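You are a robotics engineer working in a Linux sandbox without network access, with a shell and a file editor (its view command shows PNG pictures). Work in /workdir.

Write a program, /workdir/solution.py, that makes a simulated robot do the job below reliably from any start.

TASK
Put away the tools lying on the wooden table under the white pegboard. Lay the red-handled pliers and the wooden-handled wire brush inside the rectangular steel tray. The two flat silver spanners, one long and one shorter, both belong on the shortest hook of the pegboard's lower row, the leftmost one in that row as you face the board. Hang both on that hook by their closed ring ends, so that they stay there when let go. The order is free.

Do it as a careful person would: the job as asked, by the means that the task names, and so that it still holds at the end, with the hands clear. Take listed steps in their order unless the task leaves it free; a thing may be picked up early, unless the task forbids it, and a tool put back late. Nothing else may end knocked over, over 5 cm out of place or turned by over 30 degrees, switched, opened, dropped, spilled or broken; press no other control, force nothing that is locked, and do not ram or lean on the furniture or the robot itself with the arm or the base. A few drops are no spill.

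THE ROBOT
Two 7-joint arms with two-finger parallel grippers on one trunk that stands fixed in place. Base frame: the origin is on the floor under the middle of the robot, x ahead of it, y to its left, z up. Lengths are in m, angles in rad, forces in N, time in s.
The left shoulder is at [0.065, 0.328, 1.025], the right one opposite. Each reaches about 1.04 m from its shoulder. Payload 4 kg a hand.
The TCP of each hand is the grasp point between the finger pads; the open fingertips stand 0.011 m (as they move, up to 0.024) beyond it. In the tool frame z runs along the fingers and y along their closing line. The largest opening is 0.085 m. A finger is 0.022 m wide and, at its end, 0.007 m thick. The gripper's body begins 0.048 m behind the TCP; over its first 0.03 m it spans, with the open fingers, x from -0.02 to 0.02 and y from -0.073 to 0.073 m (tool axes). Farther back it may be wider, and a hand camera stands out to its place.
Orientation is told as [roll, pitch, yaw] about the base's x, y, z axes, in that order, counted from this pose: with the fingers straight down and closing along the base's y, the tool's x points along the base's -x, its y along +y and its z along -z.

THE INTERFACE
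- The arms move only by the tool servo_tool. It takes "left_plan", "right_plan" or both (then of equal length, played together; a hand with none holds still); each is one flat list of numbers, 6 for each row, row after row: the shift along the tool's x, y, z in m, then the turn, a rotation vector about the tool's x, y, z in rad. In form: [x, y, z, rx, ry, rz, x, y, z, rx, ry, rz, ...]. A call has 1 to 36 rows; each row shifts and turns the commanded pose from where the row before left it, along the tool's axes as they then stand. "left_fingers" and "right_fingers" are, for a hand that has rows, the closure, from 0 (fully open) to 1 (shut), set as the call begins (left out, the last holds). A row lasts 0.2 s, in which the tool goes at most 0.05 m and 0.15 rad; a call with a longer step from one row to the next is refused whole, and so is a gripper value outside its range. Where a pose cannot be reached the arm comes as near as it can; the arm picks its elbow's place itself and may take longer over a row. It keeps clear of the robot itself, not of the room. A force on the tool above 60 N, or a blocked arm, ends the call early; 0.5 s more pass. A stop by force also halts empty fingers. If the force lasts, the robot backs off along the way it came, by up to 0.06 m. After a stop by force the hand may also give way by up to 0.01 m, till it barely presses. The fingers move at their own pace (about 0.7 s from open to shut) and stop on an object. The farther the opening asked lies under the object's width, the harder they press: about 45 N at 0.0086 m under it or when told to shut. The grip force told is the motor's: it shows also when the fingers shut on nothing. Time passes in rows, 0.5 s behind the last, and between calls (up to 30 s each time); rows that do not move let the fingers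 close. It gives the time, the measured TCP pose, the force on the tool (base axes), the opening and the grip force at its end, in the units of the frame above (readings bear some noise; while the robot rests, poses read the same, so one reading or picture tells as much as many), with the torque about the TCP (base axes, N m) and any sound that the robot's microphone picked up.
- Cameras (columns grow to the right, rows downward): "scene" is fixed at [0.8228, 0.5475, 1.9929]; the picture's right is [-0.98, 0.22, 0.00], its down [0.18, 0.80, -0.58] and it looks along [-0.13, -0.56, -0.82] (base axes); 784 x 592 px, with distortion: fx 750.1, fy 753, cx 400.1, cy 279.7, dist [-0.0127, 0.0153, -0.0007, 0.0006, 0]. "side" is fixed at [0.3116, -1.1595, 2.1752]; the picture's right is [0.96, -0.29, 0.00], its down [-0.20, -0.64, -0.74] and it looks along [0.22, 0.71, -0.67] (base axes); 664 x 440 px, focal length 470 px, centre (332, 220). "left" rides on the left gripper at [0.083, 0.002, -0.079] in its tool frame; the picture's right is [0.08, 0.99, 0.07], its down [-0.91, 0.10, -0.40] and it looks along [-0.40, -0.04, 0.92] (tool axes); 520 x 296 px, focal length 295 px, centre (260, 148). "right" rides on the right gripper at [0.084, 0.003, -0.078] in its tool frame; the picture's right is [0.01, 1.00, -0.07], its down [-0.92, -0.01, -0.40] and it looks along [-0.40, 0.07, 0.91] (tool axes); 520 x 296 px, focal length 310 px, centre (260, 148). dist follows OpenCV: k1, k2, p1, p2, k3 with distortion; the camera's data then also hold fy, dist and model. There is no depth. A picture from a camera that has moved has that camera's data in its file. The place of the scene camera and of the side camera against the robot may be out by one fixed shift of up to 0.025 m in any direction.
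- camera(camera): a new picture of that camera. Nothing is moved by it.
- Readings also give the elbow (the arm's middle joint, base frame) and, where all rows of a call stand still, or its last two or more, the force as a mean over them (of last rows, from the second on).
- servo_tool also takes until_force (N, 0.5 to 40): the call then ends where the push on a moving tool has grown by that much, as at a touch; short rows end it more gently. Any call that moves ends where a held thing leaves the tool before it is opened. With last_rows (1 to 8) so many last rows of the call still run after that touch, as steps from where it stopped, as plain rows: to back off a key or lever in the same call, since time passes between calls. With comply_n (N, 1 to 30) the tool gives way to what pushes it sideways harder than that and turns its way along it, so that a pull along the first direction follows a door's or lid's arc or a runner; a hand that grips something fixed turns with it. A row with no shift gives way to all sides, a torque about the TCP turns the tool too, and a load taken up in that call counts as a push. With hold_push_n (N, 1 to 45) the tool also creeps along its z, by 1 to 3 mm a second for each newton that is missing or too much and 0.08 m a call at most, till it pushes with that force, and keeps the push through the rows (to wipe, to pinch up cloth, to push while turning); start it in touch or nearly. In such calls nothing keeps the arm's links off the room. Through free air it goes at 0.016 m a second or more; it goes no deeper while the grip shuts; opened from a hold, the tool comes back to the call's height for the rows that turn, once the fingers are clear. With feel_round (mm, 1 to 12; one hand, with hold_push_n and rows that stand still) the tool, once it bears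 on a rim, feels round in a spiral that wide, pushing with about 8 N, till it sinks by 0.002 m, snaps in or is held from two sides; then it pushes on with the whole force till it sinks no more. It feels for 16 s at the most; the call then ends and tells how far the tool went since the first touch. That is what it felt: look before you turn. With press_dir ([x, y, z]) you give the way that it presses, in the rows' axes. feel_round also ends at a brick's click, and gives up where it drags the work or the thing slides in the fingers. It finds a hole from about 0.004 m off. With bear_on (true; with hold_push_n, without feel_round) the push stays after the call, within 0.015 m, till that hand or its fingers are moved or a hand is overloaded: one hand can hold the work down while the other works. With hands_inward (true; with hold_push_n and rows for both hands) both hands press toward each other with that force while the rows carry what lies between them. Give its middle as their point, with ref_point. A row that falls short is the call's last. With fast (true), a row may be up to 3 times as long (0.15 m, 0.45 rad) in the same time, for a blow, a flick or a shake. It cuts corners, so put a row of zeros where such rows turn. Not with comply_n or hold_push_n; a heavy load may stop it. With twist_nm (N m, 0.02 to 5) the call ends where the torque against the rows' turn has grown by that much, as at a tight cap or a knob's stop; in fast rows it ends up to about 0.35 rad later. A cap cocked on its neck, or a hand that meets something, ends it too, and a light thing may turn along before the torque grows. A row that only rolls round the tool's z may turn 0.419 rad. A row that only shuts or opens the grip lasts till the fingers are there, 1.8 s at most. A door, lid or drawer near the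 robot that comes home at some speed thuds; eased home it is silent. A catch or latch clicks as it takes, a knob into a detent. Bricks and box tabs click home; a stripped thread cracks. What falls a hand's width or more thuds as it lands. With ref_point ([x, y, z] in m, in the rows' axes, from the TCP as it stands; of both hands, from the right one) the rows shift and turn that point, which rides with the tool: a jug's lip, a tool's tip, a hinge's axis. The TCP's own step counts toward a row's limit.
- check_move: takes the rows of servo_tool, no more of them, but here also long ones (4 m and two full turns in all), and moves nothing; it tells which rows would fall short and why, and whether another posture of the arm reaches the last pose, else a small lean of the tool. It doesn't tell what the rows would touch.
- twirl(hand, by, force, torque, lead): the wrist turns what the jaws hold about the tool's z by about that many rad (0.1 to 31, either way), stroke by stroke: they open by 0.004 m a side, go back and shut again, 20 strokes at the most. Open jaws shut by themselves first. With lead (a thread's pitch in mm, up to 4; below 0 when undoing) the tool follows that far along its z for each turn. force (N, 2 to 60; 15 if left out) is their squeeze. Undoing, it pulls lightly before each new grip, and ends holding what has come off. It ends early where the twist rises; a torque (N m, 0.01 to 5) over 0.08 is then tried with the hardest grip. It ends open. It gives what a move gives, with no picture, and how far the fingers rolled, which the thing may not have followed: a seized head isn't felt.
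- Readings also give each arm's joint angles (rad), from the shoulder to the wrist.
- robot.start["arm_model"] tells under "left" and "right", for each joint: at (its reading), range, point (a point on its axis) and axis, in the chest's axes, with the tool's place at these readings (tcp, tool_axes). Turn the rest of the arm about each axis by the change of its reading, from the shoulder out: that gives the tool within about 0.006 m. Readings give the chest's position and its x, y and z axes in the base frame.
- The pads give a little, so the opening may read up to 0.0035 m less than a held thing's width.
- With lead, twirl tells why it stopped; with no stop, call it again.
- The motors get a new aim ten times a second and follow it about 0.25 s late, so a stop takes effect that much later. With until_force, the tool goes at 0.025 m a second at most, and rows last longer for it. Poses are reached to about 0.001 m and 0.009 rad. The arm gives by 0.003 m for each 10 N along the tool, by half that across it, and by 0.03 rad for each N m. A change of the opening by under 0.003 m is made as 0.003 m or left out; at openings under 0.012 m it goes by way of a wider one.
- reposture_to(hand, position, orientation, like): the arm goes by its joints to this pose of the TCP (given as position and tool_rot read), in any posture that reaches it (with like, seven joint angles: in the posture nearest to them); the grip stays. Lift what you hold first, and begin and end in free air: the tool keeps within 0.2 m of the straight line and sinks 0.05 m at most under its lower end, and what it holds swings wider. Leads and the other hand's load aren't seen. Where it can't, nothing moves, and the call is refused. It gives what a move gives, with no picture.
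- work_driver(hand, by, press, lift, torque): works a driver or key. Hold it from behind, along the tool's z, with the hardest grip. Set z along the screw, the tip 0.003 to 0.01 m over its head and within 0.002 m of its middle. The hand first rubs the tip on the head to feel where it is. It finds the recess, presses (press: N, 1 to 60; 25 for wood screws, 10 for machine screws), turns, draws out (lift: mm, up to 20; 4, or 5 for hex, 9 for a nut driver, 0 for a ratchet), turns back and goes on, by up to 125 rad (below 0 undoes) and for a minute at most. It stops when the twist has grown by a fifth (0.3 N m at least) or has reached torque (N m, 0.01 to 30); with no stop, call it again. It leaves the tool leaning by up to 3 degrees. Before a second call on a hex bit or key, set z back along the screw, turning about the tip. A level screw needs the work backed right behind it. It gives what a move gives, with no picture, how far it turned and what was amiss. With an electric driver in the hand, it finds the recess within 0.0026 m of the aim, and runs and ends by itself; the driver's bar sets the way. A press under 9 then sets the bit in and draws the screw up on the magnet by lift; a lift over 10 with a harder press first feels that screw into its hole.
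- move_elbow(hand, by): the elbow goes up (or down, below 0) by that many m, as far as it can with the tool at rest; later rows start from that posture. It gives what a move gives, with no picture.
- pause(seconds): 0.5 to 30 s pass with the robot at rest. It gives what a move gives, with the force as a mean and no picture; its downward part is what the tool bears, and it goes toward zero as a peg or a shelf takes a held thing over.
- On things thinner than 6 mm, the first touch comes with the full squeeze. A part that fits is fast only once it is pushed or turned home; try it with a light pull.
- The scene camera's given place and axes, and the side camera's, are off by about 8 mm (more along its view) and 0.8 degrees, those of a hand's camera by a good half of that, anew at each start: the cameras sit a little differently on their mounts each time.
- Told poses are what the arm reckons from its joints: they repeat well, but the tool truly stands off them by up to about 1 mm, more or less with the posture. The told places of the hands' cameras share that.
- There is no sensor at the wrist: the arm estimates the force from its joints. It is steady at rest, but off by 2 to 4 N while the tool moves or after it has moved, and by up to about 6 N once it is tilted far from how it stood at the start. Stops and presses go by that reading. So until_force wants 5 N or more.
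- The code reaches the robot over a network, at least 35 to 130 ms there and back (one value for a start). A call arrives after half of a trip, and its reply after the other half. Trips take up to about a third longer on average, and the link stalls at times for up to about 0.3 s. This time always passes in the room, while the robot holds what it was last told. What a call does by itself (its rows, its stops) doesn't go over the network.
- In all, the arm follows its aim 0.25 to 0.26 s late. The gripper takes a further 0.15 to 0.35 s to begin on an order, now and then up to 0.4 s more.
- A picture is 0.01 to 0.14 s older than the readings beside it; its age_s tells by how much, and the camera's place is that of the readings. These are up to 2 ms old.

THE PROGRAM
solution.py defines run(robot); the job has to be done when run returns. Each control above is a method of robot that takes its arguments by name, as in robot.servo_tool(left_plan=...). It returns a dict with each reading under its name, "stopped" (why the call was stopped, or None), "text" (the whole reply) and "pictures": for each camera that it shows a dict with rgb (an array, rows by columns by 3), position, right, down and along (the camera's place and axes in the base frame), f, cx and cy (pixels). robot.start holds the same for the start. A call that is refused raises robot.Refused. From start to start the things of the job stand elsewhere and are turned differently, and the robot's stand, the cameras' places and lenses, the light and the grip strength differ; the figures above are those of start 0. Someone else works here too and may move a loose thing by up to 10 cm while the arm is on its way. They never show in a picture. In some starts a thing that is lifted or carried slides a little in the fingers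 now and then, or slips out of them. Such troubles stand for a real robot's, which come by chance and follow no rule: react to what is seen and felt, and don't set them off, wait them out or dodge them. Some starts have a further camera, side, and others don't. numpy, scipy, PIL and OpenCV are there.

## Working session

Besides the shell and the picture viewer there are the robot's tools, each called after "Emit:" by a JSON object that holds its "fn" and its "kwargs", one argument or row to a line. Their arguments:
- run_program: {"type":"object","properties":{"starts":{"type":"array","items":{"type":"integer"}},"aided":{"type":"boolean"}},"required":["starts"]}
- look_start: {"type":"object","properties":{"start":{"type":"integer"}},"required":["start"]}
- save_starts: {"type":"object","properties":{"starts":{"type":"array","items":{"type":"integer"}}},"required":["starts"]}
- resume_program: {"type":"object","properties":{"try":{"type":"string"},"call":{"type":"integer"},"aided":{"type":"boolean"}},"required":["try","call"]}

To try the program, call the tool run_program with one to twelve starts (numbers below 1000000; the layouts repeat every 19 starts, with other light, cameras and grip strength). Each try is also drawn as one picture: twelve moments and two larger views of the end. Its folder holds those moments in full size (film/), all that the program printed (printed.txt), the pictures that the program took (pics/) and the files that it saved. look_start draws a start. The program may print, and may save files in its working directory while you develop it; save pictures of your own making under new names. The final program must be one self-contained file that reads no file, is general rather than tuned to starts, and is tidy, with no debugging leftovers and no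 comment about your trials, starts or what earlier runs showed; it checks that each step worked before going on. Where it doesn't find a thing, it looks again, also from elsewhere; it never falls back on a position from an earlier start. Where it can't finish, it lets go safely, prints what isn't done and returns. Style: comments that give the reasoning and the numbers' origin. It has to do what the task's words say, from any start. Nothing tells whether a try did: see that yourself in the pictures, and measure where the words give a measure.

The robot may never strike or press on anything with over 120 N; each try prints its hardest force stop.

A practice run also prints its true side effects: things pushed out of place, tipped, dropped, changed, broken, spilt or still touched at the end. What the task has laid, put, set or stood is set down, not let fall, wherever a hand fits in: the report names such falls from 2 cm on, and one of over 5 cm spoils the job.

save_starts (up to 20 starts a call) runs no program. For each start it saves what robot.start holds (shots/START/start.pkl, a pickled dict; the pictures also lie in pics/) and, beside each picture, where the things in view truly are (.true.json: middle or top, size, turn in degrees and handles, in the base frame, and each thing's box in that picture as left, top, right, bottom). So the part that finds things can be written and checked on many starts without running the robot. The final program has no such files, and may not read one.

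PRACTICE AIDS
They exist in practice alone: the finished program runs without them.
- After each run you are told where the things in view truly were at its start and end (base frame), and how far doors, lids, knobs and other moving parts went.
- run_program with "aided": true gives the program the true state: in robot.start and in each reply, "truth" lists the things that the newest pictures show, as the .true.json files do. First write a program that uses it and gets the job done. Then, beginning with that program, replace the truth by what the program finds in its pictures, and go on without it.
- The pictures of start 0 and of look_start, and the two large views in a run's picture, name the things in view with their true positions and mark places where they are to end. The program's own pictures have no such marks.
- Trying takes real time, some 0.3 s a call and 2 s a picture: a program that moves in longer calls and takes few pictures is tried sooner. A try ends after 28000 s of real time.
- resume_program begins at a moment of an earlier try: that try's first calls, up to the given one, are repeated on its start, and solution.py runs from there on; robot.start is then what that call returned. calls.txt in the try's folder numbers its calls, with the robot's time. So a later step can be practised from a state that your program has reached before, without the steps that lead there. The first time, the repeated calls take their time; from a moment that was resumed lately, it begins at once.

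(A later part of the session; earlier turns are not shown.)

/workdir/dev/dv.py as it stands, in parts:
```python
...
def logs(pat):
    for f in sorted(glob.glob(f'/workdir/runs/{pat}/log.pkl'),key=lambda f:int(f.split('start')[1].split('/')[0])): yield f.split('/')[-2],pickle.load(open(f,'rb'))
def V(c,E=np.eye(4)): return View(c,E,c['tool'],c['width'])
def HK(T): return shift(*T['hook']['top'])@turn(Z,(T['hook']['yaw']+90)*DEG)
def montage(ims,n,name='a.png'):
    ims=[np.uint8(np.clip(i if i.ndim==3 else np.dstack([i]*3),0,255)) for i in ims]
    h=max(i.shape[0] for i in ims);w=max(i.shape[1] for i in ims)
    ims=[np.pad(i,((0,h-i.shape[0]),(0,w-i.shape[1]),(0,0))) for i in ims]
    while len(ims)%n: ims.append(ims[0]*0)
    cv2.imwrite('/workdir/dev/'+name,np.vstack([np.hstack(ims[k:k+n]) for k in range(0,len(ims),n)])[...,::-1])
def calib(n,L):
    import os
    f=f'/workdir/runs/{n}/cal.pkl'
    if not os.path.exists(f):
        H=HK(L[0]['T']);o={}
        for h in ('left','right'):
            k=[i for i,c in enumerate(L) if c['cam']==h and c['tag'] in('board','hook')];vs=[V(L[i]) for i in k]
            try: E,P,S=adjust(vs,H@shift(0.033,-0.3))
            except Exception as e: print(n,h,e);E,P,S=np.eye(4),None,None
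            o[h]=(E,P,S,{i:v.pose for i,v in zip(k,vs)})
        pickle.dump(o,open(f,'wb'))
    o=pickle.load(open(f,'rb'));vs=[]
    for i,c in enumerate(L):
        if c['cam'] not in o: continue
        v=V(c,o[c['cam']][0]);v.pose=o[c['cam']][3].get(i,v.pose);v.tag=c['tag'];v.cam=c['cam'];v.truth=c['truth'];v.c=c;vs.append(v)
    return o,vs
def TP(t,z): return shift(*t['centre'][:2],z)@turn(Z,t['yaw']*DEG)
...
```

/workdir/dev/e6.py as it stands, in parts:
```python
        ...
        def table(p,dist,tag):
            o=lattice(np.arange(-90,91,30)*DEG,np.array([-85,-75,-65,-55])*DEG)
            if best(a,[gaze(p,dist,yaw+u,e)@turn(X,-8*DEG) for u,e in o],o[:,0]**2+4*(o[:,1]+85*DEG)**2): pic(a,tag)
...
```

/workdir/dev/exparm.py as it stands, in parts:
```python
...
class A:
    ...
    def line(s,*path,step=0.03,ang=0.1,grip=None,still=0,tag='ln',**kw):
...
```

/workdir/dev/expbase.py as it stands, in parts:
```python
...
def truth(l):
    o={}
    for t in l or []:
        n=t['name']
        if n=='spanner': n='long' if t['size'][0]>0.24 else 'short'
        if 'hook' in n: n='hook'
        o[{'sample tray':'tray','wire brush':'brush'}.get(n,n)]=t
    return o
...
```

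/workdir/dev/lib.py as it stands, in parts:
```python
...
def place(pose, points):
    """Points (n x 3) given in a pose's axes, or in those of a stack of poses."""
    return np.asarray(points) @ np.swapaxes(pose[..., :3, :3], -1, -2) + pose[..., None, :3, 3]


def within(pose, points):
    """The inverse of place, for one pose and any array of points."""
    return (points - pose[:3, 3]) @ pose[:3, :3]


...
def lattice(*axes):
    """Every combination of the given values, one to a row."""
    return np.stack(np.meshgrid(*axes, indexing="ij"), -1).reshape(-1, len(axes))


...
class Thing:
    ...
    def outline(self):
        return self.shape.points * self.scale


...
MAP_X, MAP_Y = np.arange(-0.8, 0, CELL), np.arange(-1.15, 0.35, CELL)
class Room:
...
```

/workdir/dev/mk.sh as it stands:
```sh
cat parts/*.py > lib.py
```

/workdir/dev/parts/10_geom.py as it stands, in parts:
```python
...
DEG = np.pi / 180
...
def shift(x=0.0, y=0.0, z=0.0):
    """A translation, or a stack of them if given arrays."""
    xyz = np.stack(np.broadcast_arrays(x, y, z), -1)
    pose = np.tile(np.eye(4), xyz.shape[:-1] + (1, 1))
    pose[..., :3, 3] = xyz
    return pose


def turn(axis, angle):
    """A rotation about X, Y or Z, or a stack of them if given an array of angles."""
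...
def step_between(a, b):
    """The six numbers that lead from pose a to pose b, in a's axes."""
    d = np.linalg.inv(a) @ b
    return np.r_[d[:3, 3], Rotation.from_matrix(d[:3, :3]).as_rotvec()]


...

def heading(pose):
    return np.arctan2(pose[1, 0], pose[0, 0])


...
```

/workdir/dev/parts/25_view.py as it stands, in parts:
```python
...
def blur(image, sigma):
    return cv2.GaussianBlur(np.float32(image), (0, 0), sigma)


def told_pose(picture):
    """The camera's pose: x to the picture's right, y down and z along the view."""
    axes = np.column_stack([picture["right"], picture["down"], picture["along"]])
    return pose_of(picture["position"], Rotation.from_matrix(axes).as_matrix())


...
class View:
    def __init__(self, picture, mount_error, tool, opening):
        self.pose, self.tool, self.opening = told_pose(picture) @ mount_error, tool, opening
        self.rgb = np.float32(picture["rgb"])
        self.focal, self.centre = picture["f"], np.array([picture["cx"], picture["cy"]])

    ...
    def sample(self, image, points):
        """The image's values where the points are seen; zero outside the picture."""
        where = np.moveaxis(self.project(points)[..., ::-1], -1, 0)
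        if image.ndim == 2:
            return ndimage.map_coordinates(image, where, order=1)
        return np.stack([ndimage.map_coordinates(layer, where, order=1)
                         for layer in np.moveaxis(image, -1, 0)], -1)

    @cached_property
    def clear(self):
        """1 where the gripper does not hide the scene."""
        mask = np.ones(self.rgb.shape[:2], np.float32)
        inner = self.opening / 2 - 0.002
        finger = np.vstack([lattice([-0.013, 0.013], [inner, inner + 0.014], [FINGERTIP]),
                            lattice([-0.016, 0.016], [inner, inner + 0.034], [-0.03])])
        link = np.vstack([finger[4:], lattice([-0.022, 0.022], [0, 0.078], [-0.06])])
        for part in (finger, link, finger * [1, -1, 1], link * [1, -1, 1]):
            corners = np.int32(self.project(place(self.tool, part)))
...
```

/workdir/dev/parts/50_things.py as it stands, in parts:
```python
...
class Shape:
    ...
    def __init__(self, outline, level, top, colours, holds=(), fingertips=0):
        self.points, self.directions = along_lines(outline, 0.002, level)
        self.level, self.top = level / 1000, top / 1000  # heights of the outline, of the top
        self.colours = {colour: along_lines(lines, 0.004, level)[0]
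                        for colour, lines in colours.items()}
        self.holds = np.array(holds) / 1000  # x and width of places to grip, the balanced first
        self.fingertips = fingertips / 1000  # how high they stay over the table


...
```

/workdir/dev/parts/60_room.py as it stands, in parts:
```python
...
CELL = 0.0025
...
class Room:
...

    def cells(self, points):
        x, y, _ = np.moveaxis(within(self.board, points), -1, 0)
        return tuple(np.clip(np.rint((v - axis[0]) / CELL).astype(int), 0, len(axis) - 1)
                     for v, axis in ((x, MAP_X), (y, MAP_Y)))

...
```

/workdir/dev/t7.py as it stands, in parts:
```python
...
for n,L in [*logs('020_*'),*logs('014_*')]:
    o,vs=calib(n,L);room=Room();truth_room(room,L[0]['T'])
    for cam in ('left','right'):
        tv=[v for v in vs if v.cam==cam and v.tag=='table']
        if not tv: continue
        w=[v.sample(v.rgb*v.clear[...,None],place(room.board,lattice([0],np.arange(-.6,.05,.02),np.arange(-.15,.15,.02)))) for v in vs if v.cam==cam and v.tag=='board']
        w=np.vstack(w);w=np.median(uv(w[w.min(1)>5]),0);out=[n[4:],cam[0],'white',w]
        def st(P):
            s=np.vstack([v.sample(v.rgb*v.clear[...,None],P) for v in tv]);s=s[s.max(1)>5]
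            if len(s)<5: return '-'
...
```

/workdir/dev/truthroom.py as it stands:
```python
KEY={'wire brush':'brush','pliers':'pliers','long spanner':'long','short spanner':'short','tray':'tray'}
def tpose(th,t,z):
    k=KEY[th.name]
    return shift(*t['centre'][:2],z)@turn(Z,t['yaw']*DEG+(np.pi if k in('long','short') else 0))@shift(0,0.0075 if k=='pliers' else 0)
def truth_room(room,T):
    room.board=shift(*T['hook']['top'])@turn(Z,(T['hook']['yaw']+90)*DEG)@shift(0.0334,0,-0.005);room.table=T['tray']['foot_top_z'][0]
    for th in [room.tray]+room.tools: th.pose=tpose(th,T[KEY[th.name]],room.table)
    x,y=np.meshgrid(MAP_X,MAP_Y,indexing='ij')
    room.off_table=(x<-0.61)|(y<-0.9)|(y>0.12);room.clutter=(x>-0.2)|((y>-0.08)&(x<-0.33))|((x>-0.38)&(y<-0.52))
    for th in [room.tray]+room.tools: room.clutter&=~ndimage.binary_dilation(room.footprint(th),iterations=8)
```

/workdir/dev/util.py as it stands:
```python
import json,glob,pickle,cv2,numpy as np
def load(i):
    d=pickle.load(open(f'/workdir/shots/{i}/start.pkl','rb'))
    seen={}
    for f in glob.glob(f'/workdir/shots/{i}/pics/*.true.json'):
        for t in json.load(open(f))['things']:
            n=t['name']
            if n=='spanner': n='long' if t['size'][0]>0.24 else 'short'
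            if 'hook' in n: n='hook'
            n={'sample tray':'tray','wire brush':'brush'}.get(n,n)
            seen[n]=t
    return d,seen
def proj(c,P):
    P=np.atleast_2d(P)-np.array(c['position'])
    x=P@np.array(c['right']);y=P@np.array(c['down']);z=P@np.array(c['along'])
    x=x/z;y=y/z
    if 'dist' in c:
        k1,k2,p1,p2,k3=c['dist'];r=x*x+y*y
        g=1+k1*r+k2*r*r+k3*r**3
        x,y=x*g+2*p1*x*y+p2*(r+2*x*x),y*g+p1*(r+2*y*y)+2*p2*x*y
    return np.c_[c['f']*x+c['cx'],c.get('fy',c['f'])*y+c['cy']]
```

```bash
cd /workdir/dev; python - <<'E'
s=open('parts/25_view.py').read()
s=s.replace('''def told_pose(picture):''','''def hues(rgb):
    """The logarithms of red / green and green / blue: the same in light and in shade."""
    return -np.diff(np.log(rgb + 4), axis=-1)


def edge_field(rgb):
    """For each pixel the cosine and sine of twice the direction of the edge through it,
    times a strength that is 1 on the crest of any clear edge. Steel looks anything from
    black to white, so neither the sign nor the size of a step may count; steps in hue count
    more than steps in light."""
    light = np.log(blur(rgb, 0.7) + 12)
    grey = light.mean(2, keepdims=True)
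    down, right = np.gradient(grey + 3 * blur(light - grey, 0.8), axis=(0, 1))
    crest = cv2.dilate((down**2 + right**2).mean(2), np.ones((5, 5)))
    field = np.dstack([(down**2 - right**2).mean(2), -2 * (down * right).mean(2)])
    return field / (crest[..., None] + 0.04**2)  # grain of wood and picture stay under that


def doubled(directions):
    """The cosine and sine of twice the angle of each 2-D direction."""
    x, y = np.moveaxis(directions, -1, 0)
    return np.stack([x * x - y * y, 2 * x * y], -1) / (x * x + y * y + 1e-18)[..., None]


def told_pose(picture):''')
a=s.index('    def __init__(self, picture');b=s.index('    @cached_property\n    def clear')
s=s[:a]+'''    def __init__(self, picture, arm):
        self.arm, self.tool, self.opening = arm, arm.pose, arm.read("width")
        self.pose = told_pose(picture) @ arm.mount_error
        self.rgb = np.float32(picture["rgb"])
        self.focal, self.centre = picture["f"], np.array([picture["cx"], picture["cy"]])
        self.blurred_edges = {}

    def project(self, points):
        local = within(self.pose, points)
        return self.focal * local[..., :2] / np.maximum(local[..., 2:], 0.005) + self.centre

    def sample(self, image, points):
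        """The image's values where points (n x 3 or m x n x 3) are seen; zero outside it."""
        where = np.float32(self.project(points).clip(-9, 9999)).reshape(-1, points.shape[-2], 2)
        values = cv2.remap(np.float32(image), where, None, cv2.INTER_LINEAR)
        return values.reshape(points.shape[:-1] + image.shape[2:])

    def edges(self, softness):
        """The edge field, spread by so many pixels, with `clear` as a third layer."""
        if softness not in self.blurred_edges:
            field = edge_field(self.rgb) * self.clear[..., None]
            # Spreading lowers a crest (itself about 1 px wide); the factor makes up for that.
            field = blur(field, softness) * np.hypot(1, softness) ** 0.75
            self.blurred_edges[softness] = np.dstack([field * self.clear[..., None], self.clear])
        return self.blurred_edges[softness]

    def on_edges(self, points, directions, softness):
        """How well lines lie on the picture's edges, and whether they are in sight."""
        found = self.sample(self.edges(softness), points)
        expected = doubled(self.project(points + 0.001 * directions) - self.project(points))
        return (found[..., :2] * expected).sum(-1), found[..., 2]

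    @cached_property
    def hue(self):
        return hues(blur(self.rgb, 1)) - self.arm.white

    @cached_property
    def colours(self):
        """How well each pixel fits each material. Against the white board the hues measure:
        steel (0, 0), table about (0.2, 0.2), red (0.8, 0.05); the brush's two add up to
        at least 0.12 more than the table's."""
        red = np.clip((self.hue[..., 0] - self.hue[..., 1] - 0.2) / 0.2, 0, 1)
        orange = np.clip((self.hue - self.arm.wood).sum(2) / 0.1 - 0.2, 0, 1) * (1 - red)
        steel = np.exp(-(self.hue**2).sum(2) / 0.14**2)
        return {"red": red, "orange": orange, "steel": steel}

'''+s[b:]
open('parts/25_view.py','w').write(s)
s=open('dv.py').read()
s=s.replace("def V(c,E=np.eye(4)): return View(c,E,c['tool'],c['width'])",'''class FA:
    white=np.zeros(2);wood=np.array([.2,.2]);mount_error=np.eye(4)
    def read(s,n): return s.width
def V(c,E=np.eye(4),a=None):
    a=a or FA();a.mount_error=E;a.pose=c['tool'];a.width=c['width'];return View(c,a)''')
s=s.replace("vs=[]\n    for i,c","vs=[];A={h:FA() for h in o}\n    for i,c").replace("v=V(c,o[c['cam']][0]);","v=V(c,o[c['cam']][0],A[c['cam']]);")
s=s.replace("    return o,vs","""    room=Room();truth_room(room,L[0]['T'])
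    for h,a in A.items():
        def med(vs,P):
            w=np.vstack([v.sample(hues(v.rgb),P)[v.sample(v.clear,P)>0.99] for v in vs]);return np.median(w,0)
        a.white=med([v for v in vs if v.cam==h and v.tag=='board'],place(room.board,lattice([0],np.arange(-.6,.05,.02),np.arange(-.15,.15,.02))))
        tv=[v for v in vs if v.cam==h and v.tag=='table']
        if tv: a.wood=med(tv,place(room.ground,lattice(np.arange(-.45,-.15,.02),np.arange(-.5,-.1,.02),[0])))-a.white
    return o,vs""")
open('dv.py','w').write(s)
E
sh mk.sh
cat > t8.py <<'E'
from dv import *
ims=[]
for n,L in [*logs('020_*'),*logs('014_*')]:
    o,vs=calib(n,L);room=Room();truth_room(room,L[0]['T']);tv=[v for v in vs if v.tag=='table'];z0=room.table;t=time.time()
    det=[np.dstack([np.clip(blur(g,1.2)-blur(g,4),-.03,.03)*v.clear,v.clear]) for v in tv for g in [np.log(v.rgb.mean(2)+12)]]
    P=place(room.ground,lattice(np.arange(-.6,-.1,.005),np.arange(-.85,.1,.005),[0]))
    def sc(z):
        s=np.array([v.sample(d,P+[0,0,z])[:,0] for v,d in zip(tv,det)]);return (s.sum(0)**2).sum()/(s**2).sum()-1
    zs=np.arange(-.12,.12,.001);s=np.array([sc(z) for z in zs]);k=s.argmax()
    print(n,len(tv),'dz %.1f'%(zs[k]*1e3+(s[k-1]-s[k+1])/2/(s[k-1]+s[k+1]-2*s[k])),s[k].round(2),s[abs(zs)>.02].max().round(2),round(time.time()-t,1))
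    P=place(room.ground,lattice(MAP_X,MAP_Y,[0])).reshape(len(MAP_X),-1,3)
    S=np.array([v.sample(np.dstack([v.rgb*v.clear[...,None],v.clear]),P) for v in tv]).sum(0);ims.append((S[...,:3]/(S[...,3:]+1e-6))[::-1,::-1])
montage(ims[:9],3)
E
python t8.py
```

```text
020_start40 5 dz 1.9 1.58 0.45 0.8
020_start41 5 dz 3.0 1.47 0.66 0.8
020_start42 5 dz -0.4 1.46 0.48 0.8
020_start43 5 dz 1.1 1.58 0.52 0.8
020_start47 5 dz 5.7 1.32 0.83 0.8
020_start48 5 dz 4.3 1.73 0.92 0.8
020_start51 5 dz 1.3 1.38 0.66 0.8
020_start53 5 dz 4.6 1.3 0.68 0.8
014_start1 5 dz -2.5 1.25 0.46 0.8
014_start11 5 dz 1.1 1.31 0.5 0.8
```

View /workdir/dev/a.png

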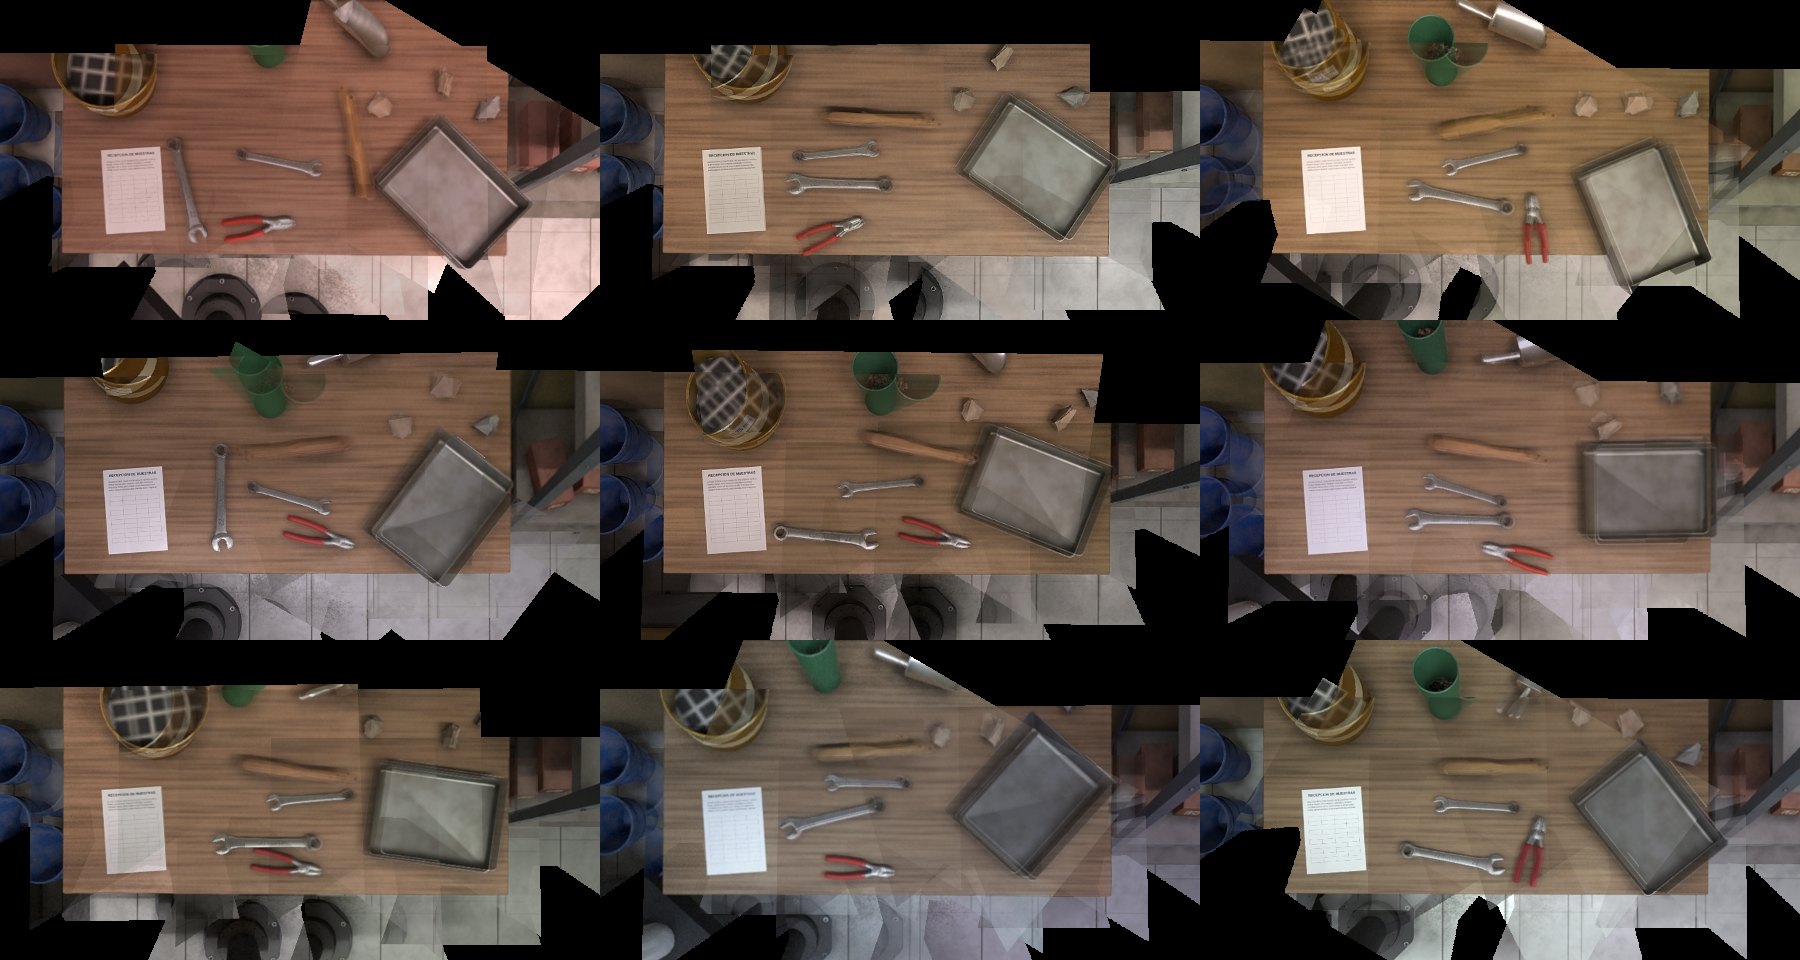

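```bash
cd /workdir/dev; cat > parts/65_find.py <<'E'
# --------------------------------------------------------------------------------------
# Finding things on the table: a search over the whole map, then a fit in the pictures.
# --------------------------------------------------------------------------------------

SOFTNESS = (3, 1.5, 0.6, 0.6)  # in pixels, for the rounds of a fit


def climb(score, start, steps):
    """The numbers near start for which score(numbers, softness) is highest, and that score.
    Each round halves the steps and looks at sharper edges."""
    best, moves = np.array(start, float), lattice(*[(0, -step, step) for step in steps])
    for halving, softness in enumerate(SOFTNESS):
        for _ in range(6):
            tries = best + moves / 2**halving
            scores = score(tries.T, softness)
            best = tries[scores.argmax()]
            if scores.argmax() == 0:
                break
    return best, scores.max()


def likeness(views, shape, poses, scales, softness):
    """How well a shape in each of these poses fits the pictures, from 0 to about 1, and the
    share of it that is in sight. A straight edge fits the middle of any tool, so both ends
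    have to fit as well, and so has the colour."""
    scales = np.reshape(scales, (-1, 1, 1))
    points = place(poses, shape.points * scales)
    directions = shape.directions @ np.swapaxes(poses[:, :3, :3], 1, 2)
    fit, seen = np.sum([view.on_edges(points, directions, softness) for view in views], 0)
    fit, seen = fit / np.maximum(seen, 1), np.minimum(seen, 1)
    # A part that is out of sight counts as a fair fit.
    parts = [(fit[:, part].sum(1) + 0.3 * (1 - seen[:, part]).sum(1)) / part.sum()
             for part in shape.parts]
    for colour, spots in shape.colours.items():
        share, weight = np.sum([view.sample(view.colours[colour], place(poses, spots * scales))
                                for view in views], (0, 2)).T
        parts.append(0.1 + 0.9 * (share + 0.5) / (weight + 1))
    return np.exp(np.log(np.maximum(parts, 0.01)).mean(0)), seen.mean(1)


def refine(views, shape, pose, scale):
    """The best fit near a pose: its likeness, the share in sight, the pose and the scale."""
    views = [view for view in views if view.sample(view.clear, place(pose, shape.points)).any()]
    if not views:
        return 0, 0, pose, scale

    def poses(x, y, angle):
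        return pose @ shift(x, y) @ turn(Z, angle)

    def score(numbers, softness):
        fit, _ = likeness(views, shape, poses(*numbers[:3]), numbers[3], softness)
        return fit - 4 * (numbers[3] - scale) ** 2

    best, _ = climb(score, [0, 0, 0, scale], [0.002, 0.002, 0.02, 0.016])
    (fit,), (seen,) = likeness(views, shape, poses(*best[:3])[None], best[3], 1.5)
    return fit, seen, poses(*best[:3]), best[3]


def candidates(room, views, shape, scale, count=5):
    """The poses on the table where the shape's edges and colour fit best."""
    (colour, spots), = shape.colours.items()
    total, weight = 0, 0
    for view in views:
        layers, seen = room.from_above(view, shape.level, colour)
        total, weight = total + layers * seen[..., None], weight + seen
    box, = ndimage.find_objects(np.int8(weight > 0))
    half = int(np.linalg.norm(shape.points, axis=1).max() * scale / CELL) + 4
    chart = np.float32(total / np.maximum(weight, 1)[..., None])[box]
    chart = np.pad(blur(chart, 1), [(half, half), (half, half), (0, 0)])
    found = []
    for turned in turn(Z, np.arange(0, 360, 4) * DEG):
        stamp = np.zeros((2 * half + 1, 2 * half + 1, 3), np.float32)
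        edges = doubled(place(turned, shape.directions)[:, 1::-1])  # rows run along x
        for points, values in ((shape.points, np.pad(edges, [(0, 0), (0, 1)])), (spots, 0.25 * Z)):
            rows, columns, _ = np.rint(place(turned, points * scale) / CELL).astype(int).T + half
            np.add.at(stamp, (rows, columns), values / len(points))
        scores = cv2.matchTemplate(chart, stamp, cv2.TM_CCORR)
        for _ in range(3):
            row, column = np.unravel_index(scores.argmax(), scores.shape)
            found.append((scores[row, column],
                          room.ground @ shift(MAP_X[box[0]][row], MAP_Y[box[1]][column]) @ turned))
            cv2.circle(scores, (int(column), int(row)), 16, 0, -1)
    poses = []
    for _, pose in sorted(found, key=lambda entry: -entry[0]):
        if len(poses) < count and all(apart(pose, other) > 0.03 for other in poses):
            poses.append(pose)
    return poses


E
python - <<'E'
s=open('parts/10_geom.py').read()
s=s.replace('''def heading(pose):''','''def apart(a, b):
    """How far the ends of a thing 20 cm long are apart in two poses."""
    return np.linalg.norm(place(a - b, [0.1 * X, -0.1 * X]), axis=-1).max()


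def heading(pose):''')
open('parts/10_geom.py','w').write(s)
s=open('parts/25_view.py').read()
s=s.replace('''        return {"red": red, "orange": orange, "steel": steel}''','''        return {name: np.dstack([share * self.clear, self.clear])
                for name, share in (("red", red), ("orange", orange), ("steel", steel))}''')
open('parts/25_view.py','w').write(s)
s=open('parts/50_things.py').read()
s=s.replace('''        self.level, self.top =''','''        x = self.points[:, 0] / np.abs(self.points[:, 0]).max()
        self.parts = [x < -0.7, np.abs(x) <= 0.7, x > 0.7]
        self.level, self.top =''')
open('parts/50_things.py','w').write(s)
s=open('parts/60_room.py').read()
s=s.replace('''    def cells(self, points):''','''    def chart(self, level=0.0):
        """The map's points, so high over the table."""
        return place(self.ground, lattice(MAP_X, MAP_Y, [level])).reshape(len(MAP_X), -1, 3)

    def from_above(self, view, level, colour):
        """A view's edges and one of its colours on the map, and where it shows the map."""
        layers = view.sample(np.dstack([view.rgb, view.colours[colour]]), self.chart(level))
        seen = cv2.erode(layers[..., 4], np.ones((7, 7)))
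        return np.dstack([edge_field(layers[..., :3]), layers[..., 3]]), seen

    def cells(self, points):''')
open('parts/60_room.py','w').write(s)
E
sh mk.sh
cat > t9.py <<'E'
from dv import *
for n,L in [*logs('020_*'),*logs('014_*')]:
    o,vs=calib(n,L);room=Room();truth_room(room,L[0]['T']);tv=[v for v in vs if v.tag=='table'];t=time.time();out=[n[4:]]
    for th in [room.tray]+room.tools:
        R=[refine(tv,th.shape,p,1.0) for p in candidates(room,tv,th.shape,1.0)]
        tr=[min(apart(r[2],th.pose),apart(r[2]@turn(Z,np.pi),th.pose) if th is room.tray else 9)<0.015 for r in R]
        good=max([r for r,k in zip(R,tr) if k],key=lambda r:r[0],default=None);bad=max([r for r,k in zip(R,tr) if not k],key=lambda r:r[0],default=[0,0])
        if good is None: out.append('%s MISSED %.2f'%(th.name[:4],bad[0]));continue
        d=step_between(th.pose,good[2]);out.append('%s#%d %.2f/%.2f s%.3f (%.1f %.1f %.1f)'%(th.name[:4],tr.index(True),good[0],bad[0],good[3],d[0]*1e3,d[1]*1e3,(d[5]/DEG+90)%180-90))
    print(*out,round(time.time()-t))
E
python t9.py
```

```text
start40 tray#0 0.64/0.55 s1.000 (-3.6 -4.1 0.4) wire#0 0.66/0.54 s1.002 (-1.8 -1.9 -0.3) plie#0 0.69/0.40 s1.014 (-1.0 -0.1 -0.6) long#0 0.54/0.33 s1.004 (-1.5 1.2 0.1) shor#0 0.54/0.41 s1.006 (1.3 1.4 -0.6) 15
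start41 tray#0 0.54/0.36 s0.968 (-4.6 5.6 0.1) wire#0 0.59/0.50 s1.006 (-2.3 0.5 0.7) plie#0 0.59/0.41 s1.010 (-0.7 -1.7 -1.0) long#0 0.50/0.35 s0.992 (-3.5 -0.5 0.7) shor#0 0.45/0.41 s0.998 (-1.6 1.2 0.6) 14
start42 tray#0 0.63/0.50 s1.002 (-2.1 -3.1 0.0) wire#0 0.58/0.49 s0.994 (-1.1 -1.2 0.6) plie#0 0.59/0.29 s1.000 (0.2 -0.1 -0.3) long#0 0.54/0.35 s1.004 (-0.8 0.6 0.4) shor#0 0.52/0.43 s1.006 (-1.6 0.6 -0.1) 16
start43 tray#0 0.65/0.45 s1.004 (-2.3 -0.8 0.4) wire#0 0.55/0.51 s0.998 (0.1 0.6 -0.9) plie#0 0.64/0.45 s1.014 (1.3 -0.0 -0.9) long#0 0.54/0.36 s1.012 (-1.2 0.2 -0.3) shor#2 0.52/0.42 s1.004 (-0.8 0.1 -0.0) 15
start47 tray#0 0.62/0.38 s1.008 (-0.7 2.4 -0.1) wire#0 0.57/0.48 s1.010 (-3.1 -0.9 0.9) plie#0 0.64/0.42 s1.018 (0.0 -0.1 -0.3) long#0 0.54/0.38 s1.004 (-0.6 -0.4 0.6) shor#0 0.49/0.43 s1.004 (-1.3 0.3 0.6) 16
start48 tray#0 0.69/0.43 s1.006 (1.8 -2.1 -0.0) wire#0 0.59/0.50 s0.990 (-0.4 0.3 0.9) plie#0 0.66/0.43 s1.008 (0.1 1.3 1.0) long#0 0.54/0.38 s0.992 (-2.4 0.9 0.9) shor#1 0.51/0.46 s1.004 (0.0 -0.2 0.1) 16
start51 tray#0 0.68/0.47 s0.998 (-1.6 1.2 0.1) wire#0 0.54/0.47 s0.998 (-1.8 -0.1 -0.0) plie#0 0.69/0.47 s1.006 (1.1 -0.4 -0.1) long#0 0.56/0.45 s1.000 (-0.4 0.2 -0.1) shor#0 0.53/0.46 s1.004 (-0.9 -0.3 0.3) 15
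start53 tray#0 0.68/0.46 s1.010 (-1.1 -0.7 0.1) wire#0 0.64/0.58 s1.012 (-2.1 1.4 0.1) plie#0 0.72/0.42 s1.014 (-0.9 -1.5 -1.2) long#0 0.51/0.39 s1.018 (-3.1 0.1 -0.7) shor#0 0.51/0.45 s1.006 (-0.6 -1.5 0.1) 15
start1 tray#0 0.62/0.46 s0.996 (2.2 2.6 -0.3) wire#0 0.61/0.54 s0.996 (-2.4 -0.7 -0.3) plie#0 0.65/0.35 s1.000 (0.4 -1.5 -0.6) long#0 0.56/0.39 s1.008 (-2.5 -0.1 -0.3) shor#0 0.52/0.42 s1.004 (0.6 -0.5 -0.0) 15
start11 tray MISSED 0.59 wire#0 0.65/0.55 s1.004 (-1.3 -0.5 0.4) plie#0 0.66/0.39 s1.010 (0.0 0.4 0.7) long#0 0.53/0.38 s0.994 (-1.7 0.9 0.0) shor#0 0.50/0.42 s0.992 (-1.4 0.4 0.9) 14
```

```bash
cd /workdir/dev; cat >> dv.py <<'E'
def draw(v,*sets,k=1):
    im=cv2.resize(np.uint8(v.rgb),None,fx=k,fy=k,interpolation=cv2.INTER_CUBIC)
    for P,col in zip(sets,[(0,255,0),(255,0,255),(0,255,255),(255,255,0),(255,0,0),(0,0,255)]*3):
        for x,y in np.rint((v.project(P)+.5)*k-.5).astype(int):
            if 0<=y<im.shape[0] and 0<=x<im.shape[1]: im[y,x]=col
    return im
E
cat > t10.py <<'E'
from dv import *
ims=[]
for n,L in [*logs('020_*41'),*logs('014_*11')]:
    o,vs=calib(n,L);room=Room();truth_room(room,L[0]['T']);tv=[v for v in vs if v.tag=='table'];th=room.tray;print(L[0]['T']['tray'])
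    r=max([refine(tv,th.shape,p,1.0) for p in candidates(room,tv,th.shape,1.0)],key=lambda r:r[0])
    for v in tv[-2:]+[v for v in vs if v.tag=='tray'][:1]: ims.append(draw(v,place(th.pose,th.outline[::2]),place(r[2],th.outline[::2]*r[3])))
montage(ims,3)
E
python t10.py
```

```text
{'name': 'sample tray', 'centre': [0.68, -0.464, 0.777], 'size': [0.3, 0.22, 0.045], 'yaw': -119.0, 'tilt': 0, 'foot_top_z': [0.755, 0.8]}
{'name': 'sample tray', 'centre': [0.14, -0.837, 0.788], 'size': [0.3, 0.22, 0.045], 'yaw': -117.0, 'tilt': 0, 'foot_top_z': [0.765, 0.81]}
```

View /workdir/dev/a.png

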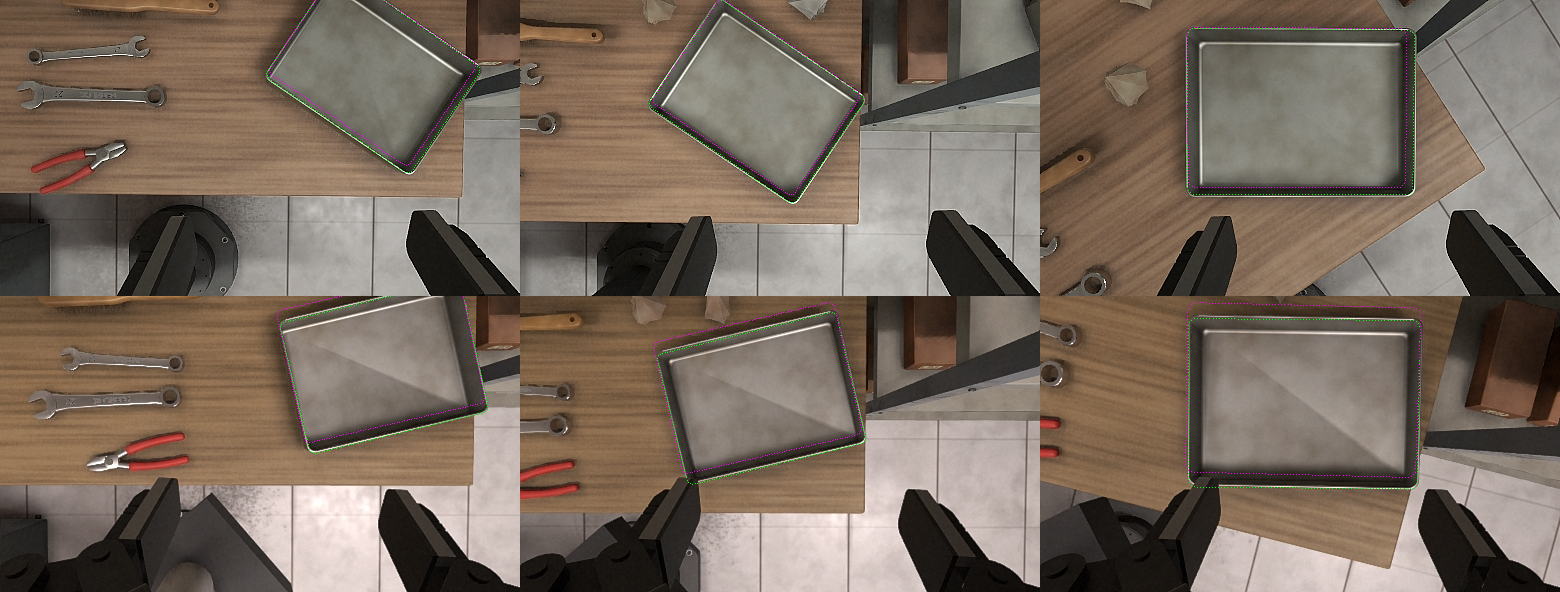

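```bash
cd /workdir/dev; cat > t11.py <<'E'
from dv import *
acc={}
for n,L in [*logs('020_*')]:
    o,vs=calib(n,L);room=Room();truth_room(room,L[0]['T'])
    for th in room.tools:
        k=KEY[th.name]
        for v in vs:
            if v.tag in(k,) and k in v.truth and v.truth[k]['tilt']<5:
                r=refine([v],th.shape,tpose(th,v.truth[k],room.table),1.0)
                P=place(r[2],lattice(np.arange(40,-40,-.2)/1e3,np.arange(-145,145,.2)/1e3,[th.shape.level])[:,[1,0,2]]).reshape(400,-1,3)
                acc[k]=acc.get(k,0)+v.sample(np.dstack([v.rgb*v.clear[...,None],v.clear]),P)
ims=[]
for th in room.tools:
    S=acc[KEY[th.name]];im=np.uint8(np.clip(S[...,:3]/(S[...,3:]+1e-6)*1.3,0,255)).copy()
    for x,y,_ in th.outline*1e3: cv2.circle(im,(int((x+145)*5),int((40-y)*5)),1,(0,255,0),-1)
    for x in range(-140,141,10): cv2.line(im,((x+145)*5,0),((x+145)*5,8),(255,255,255));cv2.putText(im,str(x),((x+145)*5-12,22),0,.35,(255,255,255))
    for y in range(-30,31,10): cv2.line(im,(0,(40-y)*5),(8,(40-y)*5),(255,255,255))
    ims.append(im[:360])
montage(ims,1)
E
python t11.py
```

```text
(no output)
```

View /workdir/dev/a.png

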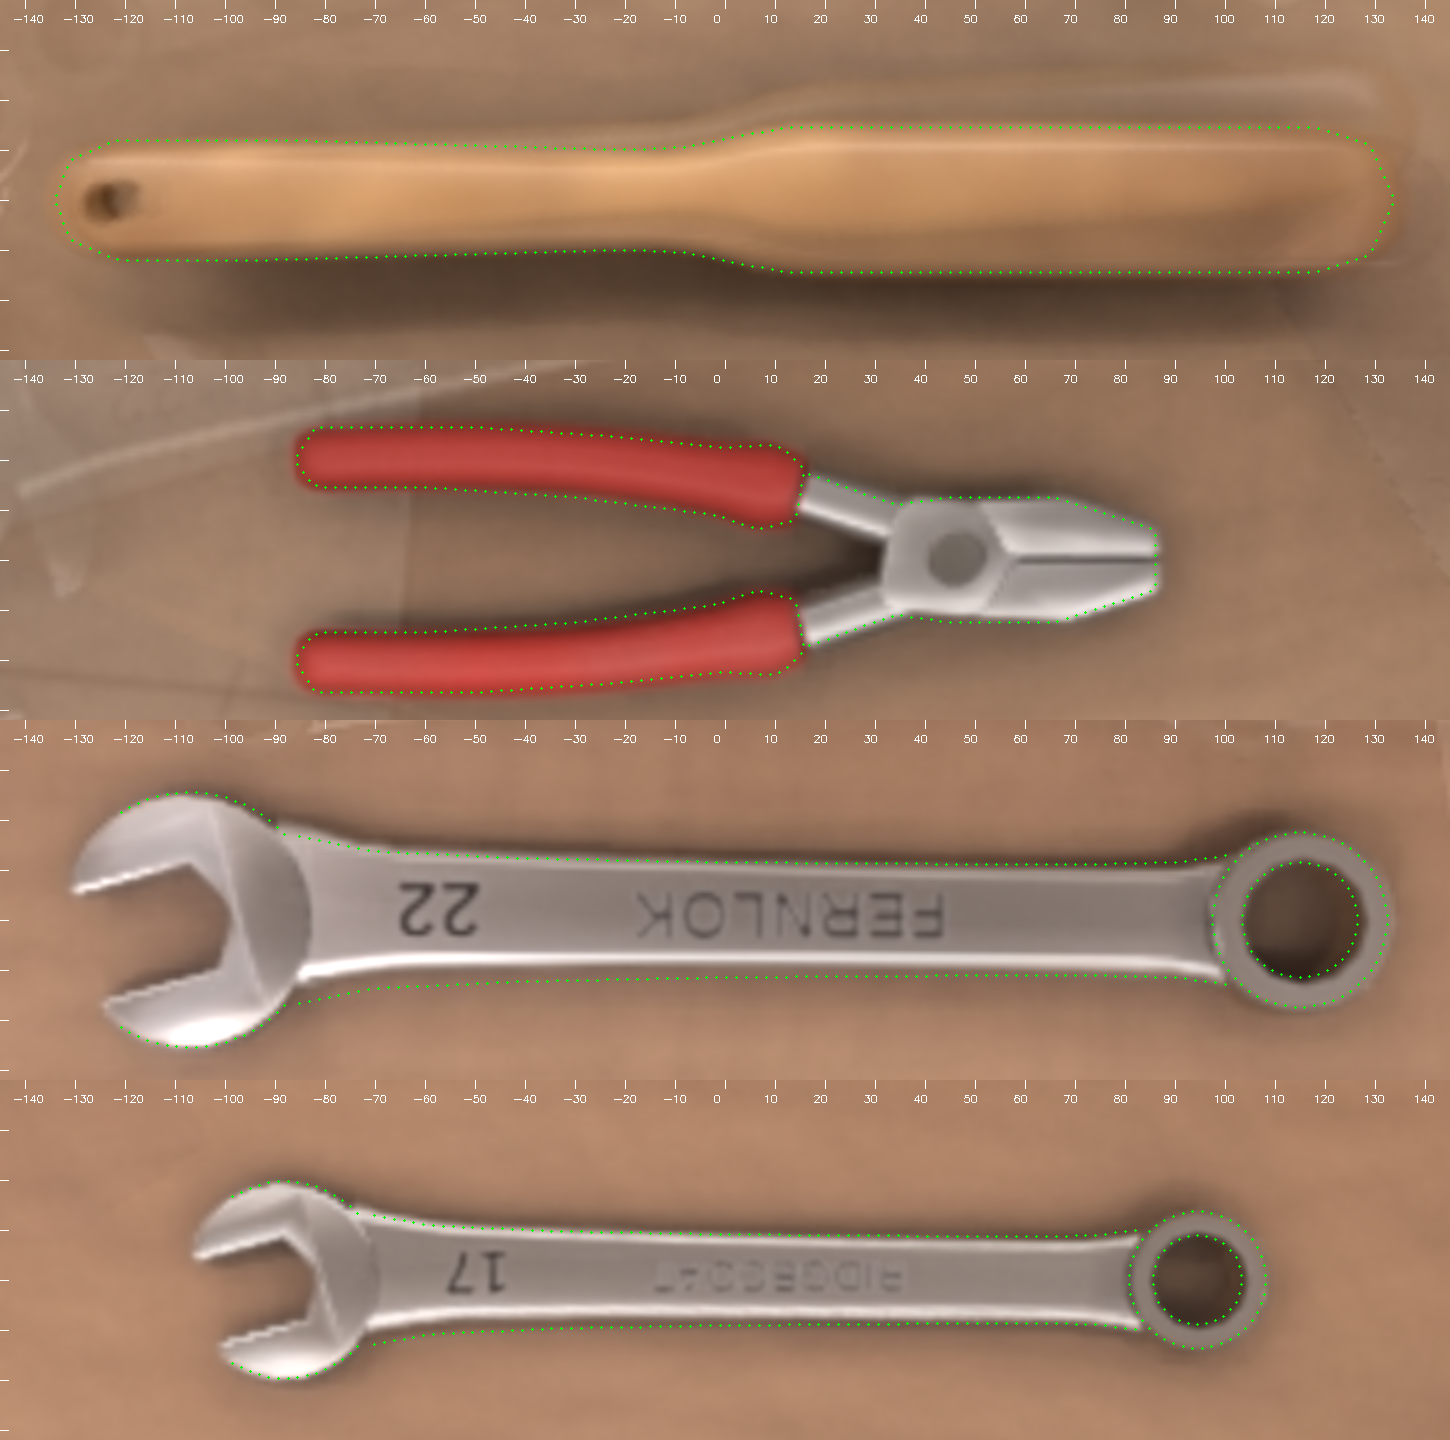

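```bash
cd /workdir/dev; cat > t12.py <<'E'
from dv import *
ims=[]
for n,L in logs('0[12]*'):
    last={}
    for i,c in enumerate(L):
        if not isinstance(c,dict) or 'truth' not in c: continue
        for k in('brush','pliers','long','short'):
            t=c['truth'].get(k)
            if t and t['tilt']>8 and t['centre'][2]<0.83 and not any(w in c['tag'] for w in('closed','over')) and last.get(k)!=t['centre']:
                last[k]=t['centre'];print(n,i,c['tag'],k,t['centre'],t['size'],t['tilt'],t['foot_top_z'])
E
python t12.py; grep -h -i "brush" /workdir/shots/*/pics/000_scene.true.json | head -3; python - <<'E'
import sys;sys.path.insert(0,'/workdir/dev')
from util import *
import collections
C=collections.Counter()
for i in range(38):
    d,s=load(i)
    for k in('brush','pliers','long','short','tray'):
        if k in s: C[k,tuple(s[k]['size']),s[k]['tilt']]+=1
print(C)
E
ls /workdir/runs
```

```text
020_start47 30 tray pliers [0.593, -0.386, 0.8] [0.173, 0.04, 0.016] 45 [0.766, 0.834]
{"time_s": 0.0, "things": [{"name": "pliers", "centre": [0.437, -0.12, 0.769], "size": [0.173, 0.04, 0.016], "yaw": 107.0, "tilt": 1, "foot_top_z": [0.759, 0.778], "handles": [[0.441, -0.161, 0.768]], "box": [474, 305, 538, 370]}, {"name": "sample tray", "centre": [0.558, -0.471, 0.783], "size": [0.3, 0.22, 0.045], "yaw": 99.0, "tilt": 0, "foot_top_z": [0.761, 0.806], "box": [334, 138, 480, 275]}, {"name": "wire brush", "centre": [0.699, 0.032, 0.781], "size": [0.266, 0.03, 0.04], "yaw": -120.0, "tilt": 0, "foot_top_z": [0.761, 0.801], "handles": [[0.737, 0.098, 0.794]], "box": [357, 365, 417, 503]}, {"name": "spanner", "centre": [0.513, 0.017, 0.767], "size": [0.264, 0.051, 0.014], "yaw": 108.0, "tilt": 1, "foot_top_z": [0.758, 0.775], "handles": [[0.514, 0.018, 0.767]],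 "box": [443, 349, 537, 472]}, {"name": "bottom left pegboard hook", "top": [1.025, 0.258, 1.423], "size": [0.006, 0.025], "yaw": -91.0}, {"name": "spanner", "centre": [0.707, -0.185, 0.765], "size": [0.215, 0.039, 0.011], "yaw": 23.0, "tilt": 1, "foot_top_z": [0.759, 0.772], "handles": [[0.708, -0.185, 0.765]], "box": [310, 302, 408, 366]}, {"name": "intake form", "centre": [0.582, 0.281, 0.761], "corners": [[0.473, 0.351, 0.761], [0.48, 0.203, 0.761], [0.69, 0.212, 0.761], [0.683, 0.36, 0.761]], "top_z": 0.762, "own_corners": [[0.473, 0.351, 0.761], [0.48, 0.203, 0.761], [0.69, 0.212, 0.761], [0.683, 0.36, 0.761]], "lies_open": 1.0, "box": [416, 505, 570, 594]}]}
{"time_s": 0.0, "things": [{"name": "pliers", "centre": [0.703, -0.184, 0.773], "size": [0.173, 0.04, 0.016], "yaw": 26.0, "tilt": 1, "foot_top_z": [0.764, 0.782], "handles": [[0.663, -0.194, 0.772]], "box": [349, 453, 412, 482]}, {"name": "sample tray", "centre": [0.928, -0.356, 0.788], "size": [0.3, 0.22, 0.045], "yaw": 78.0, "tilt": 0, "foot_top_z": [0.765, 0.81], "box": [407, 462, 532, 592]}, {"name": "wire brush", "centre": [0.791, 0.027, 0.785], "size": [0.266, 0.03, 0.04], "yaw": 129.0, "tilt": 0, "foot_top_z": [0.765, 0.806], "handles": [[0.839, -0.032, 0.798]], "box": [393, 380, 455, 436]}, {"name": "spanner", "centre": [0.563, -0.033, 0.771], "size": [0.264, 0.051, 0.014], "yaw": -60.0, "tilt": 1, "foot_top_z": [0.763, 0.78], "handles": [[0.562, -0.034, 0.771]], "box": [313, 394, 360, 459]}, {"name": "bottom left pegboard hook", "top": [0.783, 0.508, 1.427], "size": [0.006, 0.025], "yaw": -51.0}, {"name": "spanner", "centre": [0.699, 0.002, 0.77], "size": [0.215, 0.039, 0.011], "yaw": 126.0, "tilt": 1, "foot_top_z": [0.763, 0.777], "handles": [[0.699, 0.003, 0.77]], "box": [364, 396, 411, 444]}, {"name":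 "intake form", "centre": [0.429, 0.24, 0.766], "corners": [[0.302, 0.223, 0.766], [0.403, 0.114, 0.766], [0.557, 0.257, 0.766], [0.456, 0.365, 0.766]], "top_z": 0.767, "own_corners": [[0.302, 0.223, 0.766], [0.403, 0.114, 0.766], [0.557, 0.257, 0.766], [0.456, 0.365, 0.766]], "lies_open": 1.0, "box": [260, 339, 347, 389]}]}
{"time_s": 0.0, "things": [{"name": "pliers", "centre": [0.62, -0.108, 0.77], "size": [0.173, 0.04, 0.016], "yaw": 112.0, "tilt": 1, "foot_top_z": [0.761, 0.779], "handles": [[0.628, -0.148, 0.769]], "box": [377, 393, 395, 445]}, {"name": "sample tray", "centre": [0.928, -0.269, 0.785], "size": [0.3, 0.22, 0.045], "yaw": 129.0, "tilt": 0, "foot_top_z": [0.762, 0.807], "box": [420, 430, 550, 570]}, {"name": "wire brush", "centre": [0.76, 0.112, 0.782], "size": [0.266, 0.03, 0.04], "yaw": 119.0, "tilt": 0, "foot_top_z": [0.762, 0.803], "handles": [[0.797, 0.045, 0.795]], "box": [434, 334, 466, 403]}, {"name": "spanner", "centre": [0.594, 0.057, 0.768], "size": [0.264, 0.051, 0.014], "yaw": 127.0, "tilt": 1, "foot_top_z": [0.76, 0.777], "handles": [[0.595, 0.059, 0.768]], "box": [373, 342, 413, 407]}, {"name": "bottom left pegboard hook", "top": [0.78, 0.579, 1.424], "size": [0.006, 0.025], "yaw": -52.0}, {"name": "spanner", "centre": [0.659, 0.09, 0.767], "size": [0.215, 0.039, 0.011], "yaw": 112.0, "tilt": 1, "foot_top_z": [0.76, 0.774], "handles": [[0.66, 0.091, 0.767]], "box": [407, 342, 425, 399]}, {"name": "intake form", "centre": [0.424, 0.314, 0.763], "corners": [[0.296, 0.299, 0.763], [0.395, 0.189, 0.763], [0.551, 0.33, 0.763], [0.452, 0.44, 0.763]], "top_z": 0.764, "own_corners": [[0.296, 0.299, 0.763], [0.395, 0.189, 0.763], [0.551, 0.33, 0.763], [0.452, 0.44, 0.763]], "lies_open": 1.0, "box": [332, 283, 403, 330]}]}
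Counter({('brush', (0.266, 0.03, 0.04), 0): 38, ('pliers', (0.173, 0.04, 0.016), 1): 38, ('long', (0.264, 0.051, 0.014), 1): 38, ('short', (0.215, 0.039, 0.011), 1): 38, ('tray', (0.3, 0.22, 0.045), 0): 38})
002_start11
003_start1
004_start0
005_start5
007_start8
008_start8
009_start10
009_start17
009_start27
009_start6
009_start8
010_start0
010_start11
010_start6
011_start6
012_start8
013_start8
014_start1
014_start11
015_start1
015_start11
016_start1
016_start11
017_start11
017_start27
018_start1
018_start11
019_start25
019_start27
019_start6
019_start8
020_start40
020_start41
020_start42
020_start43
020_start47
020_start48
020_start51
020_start53
```

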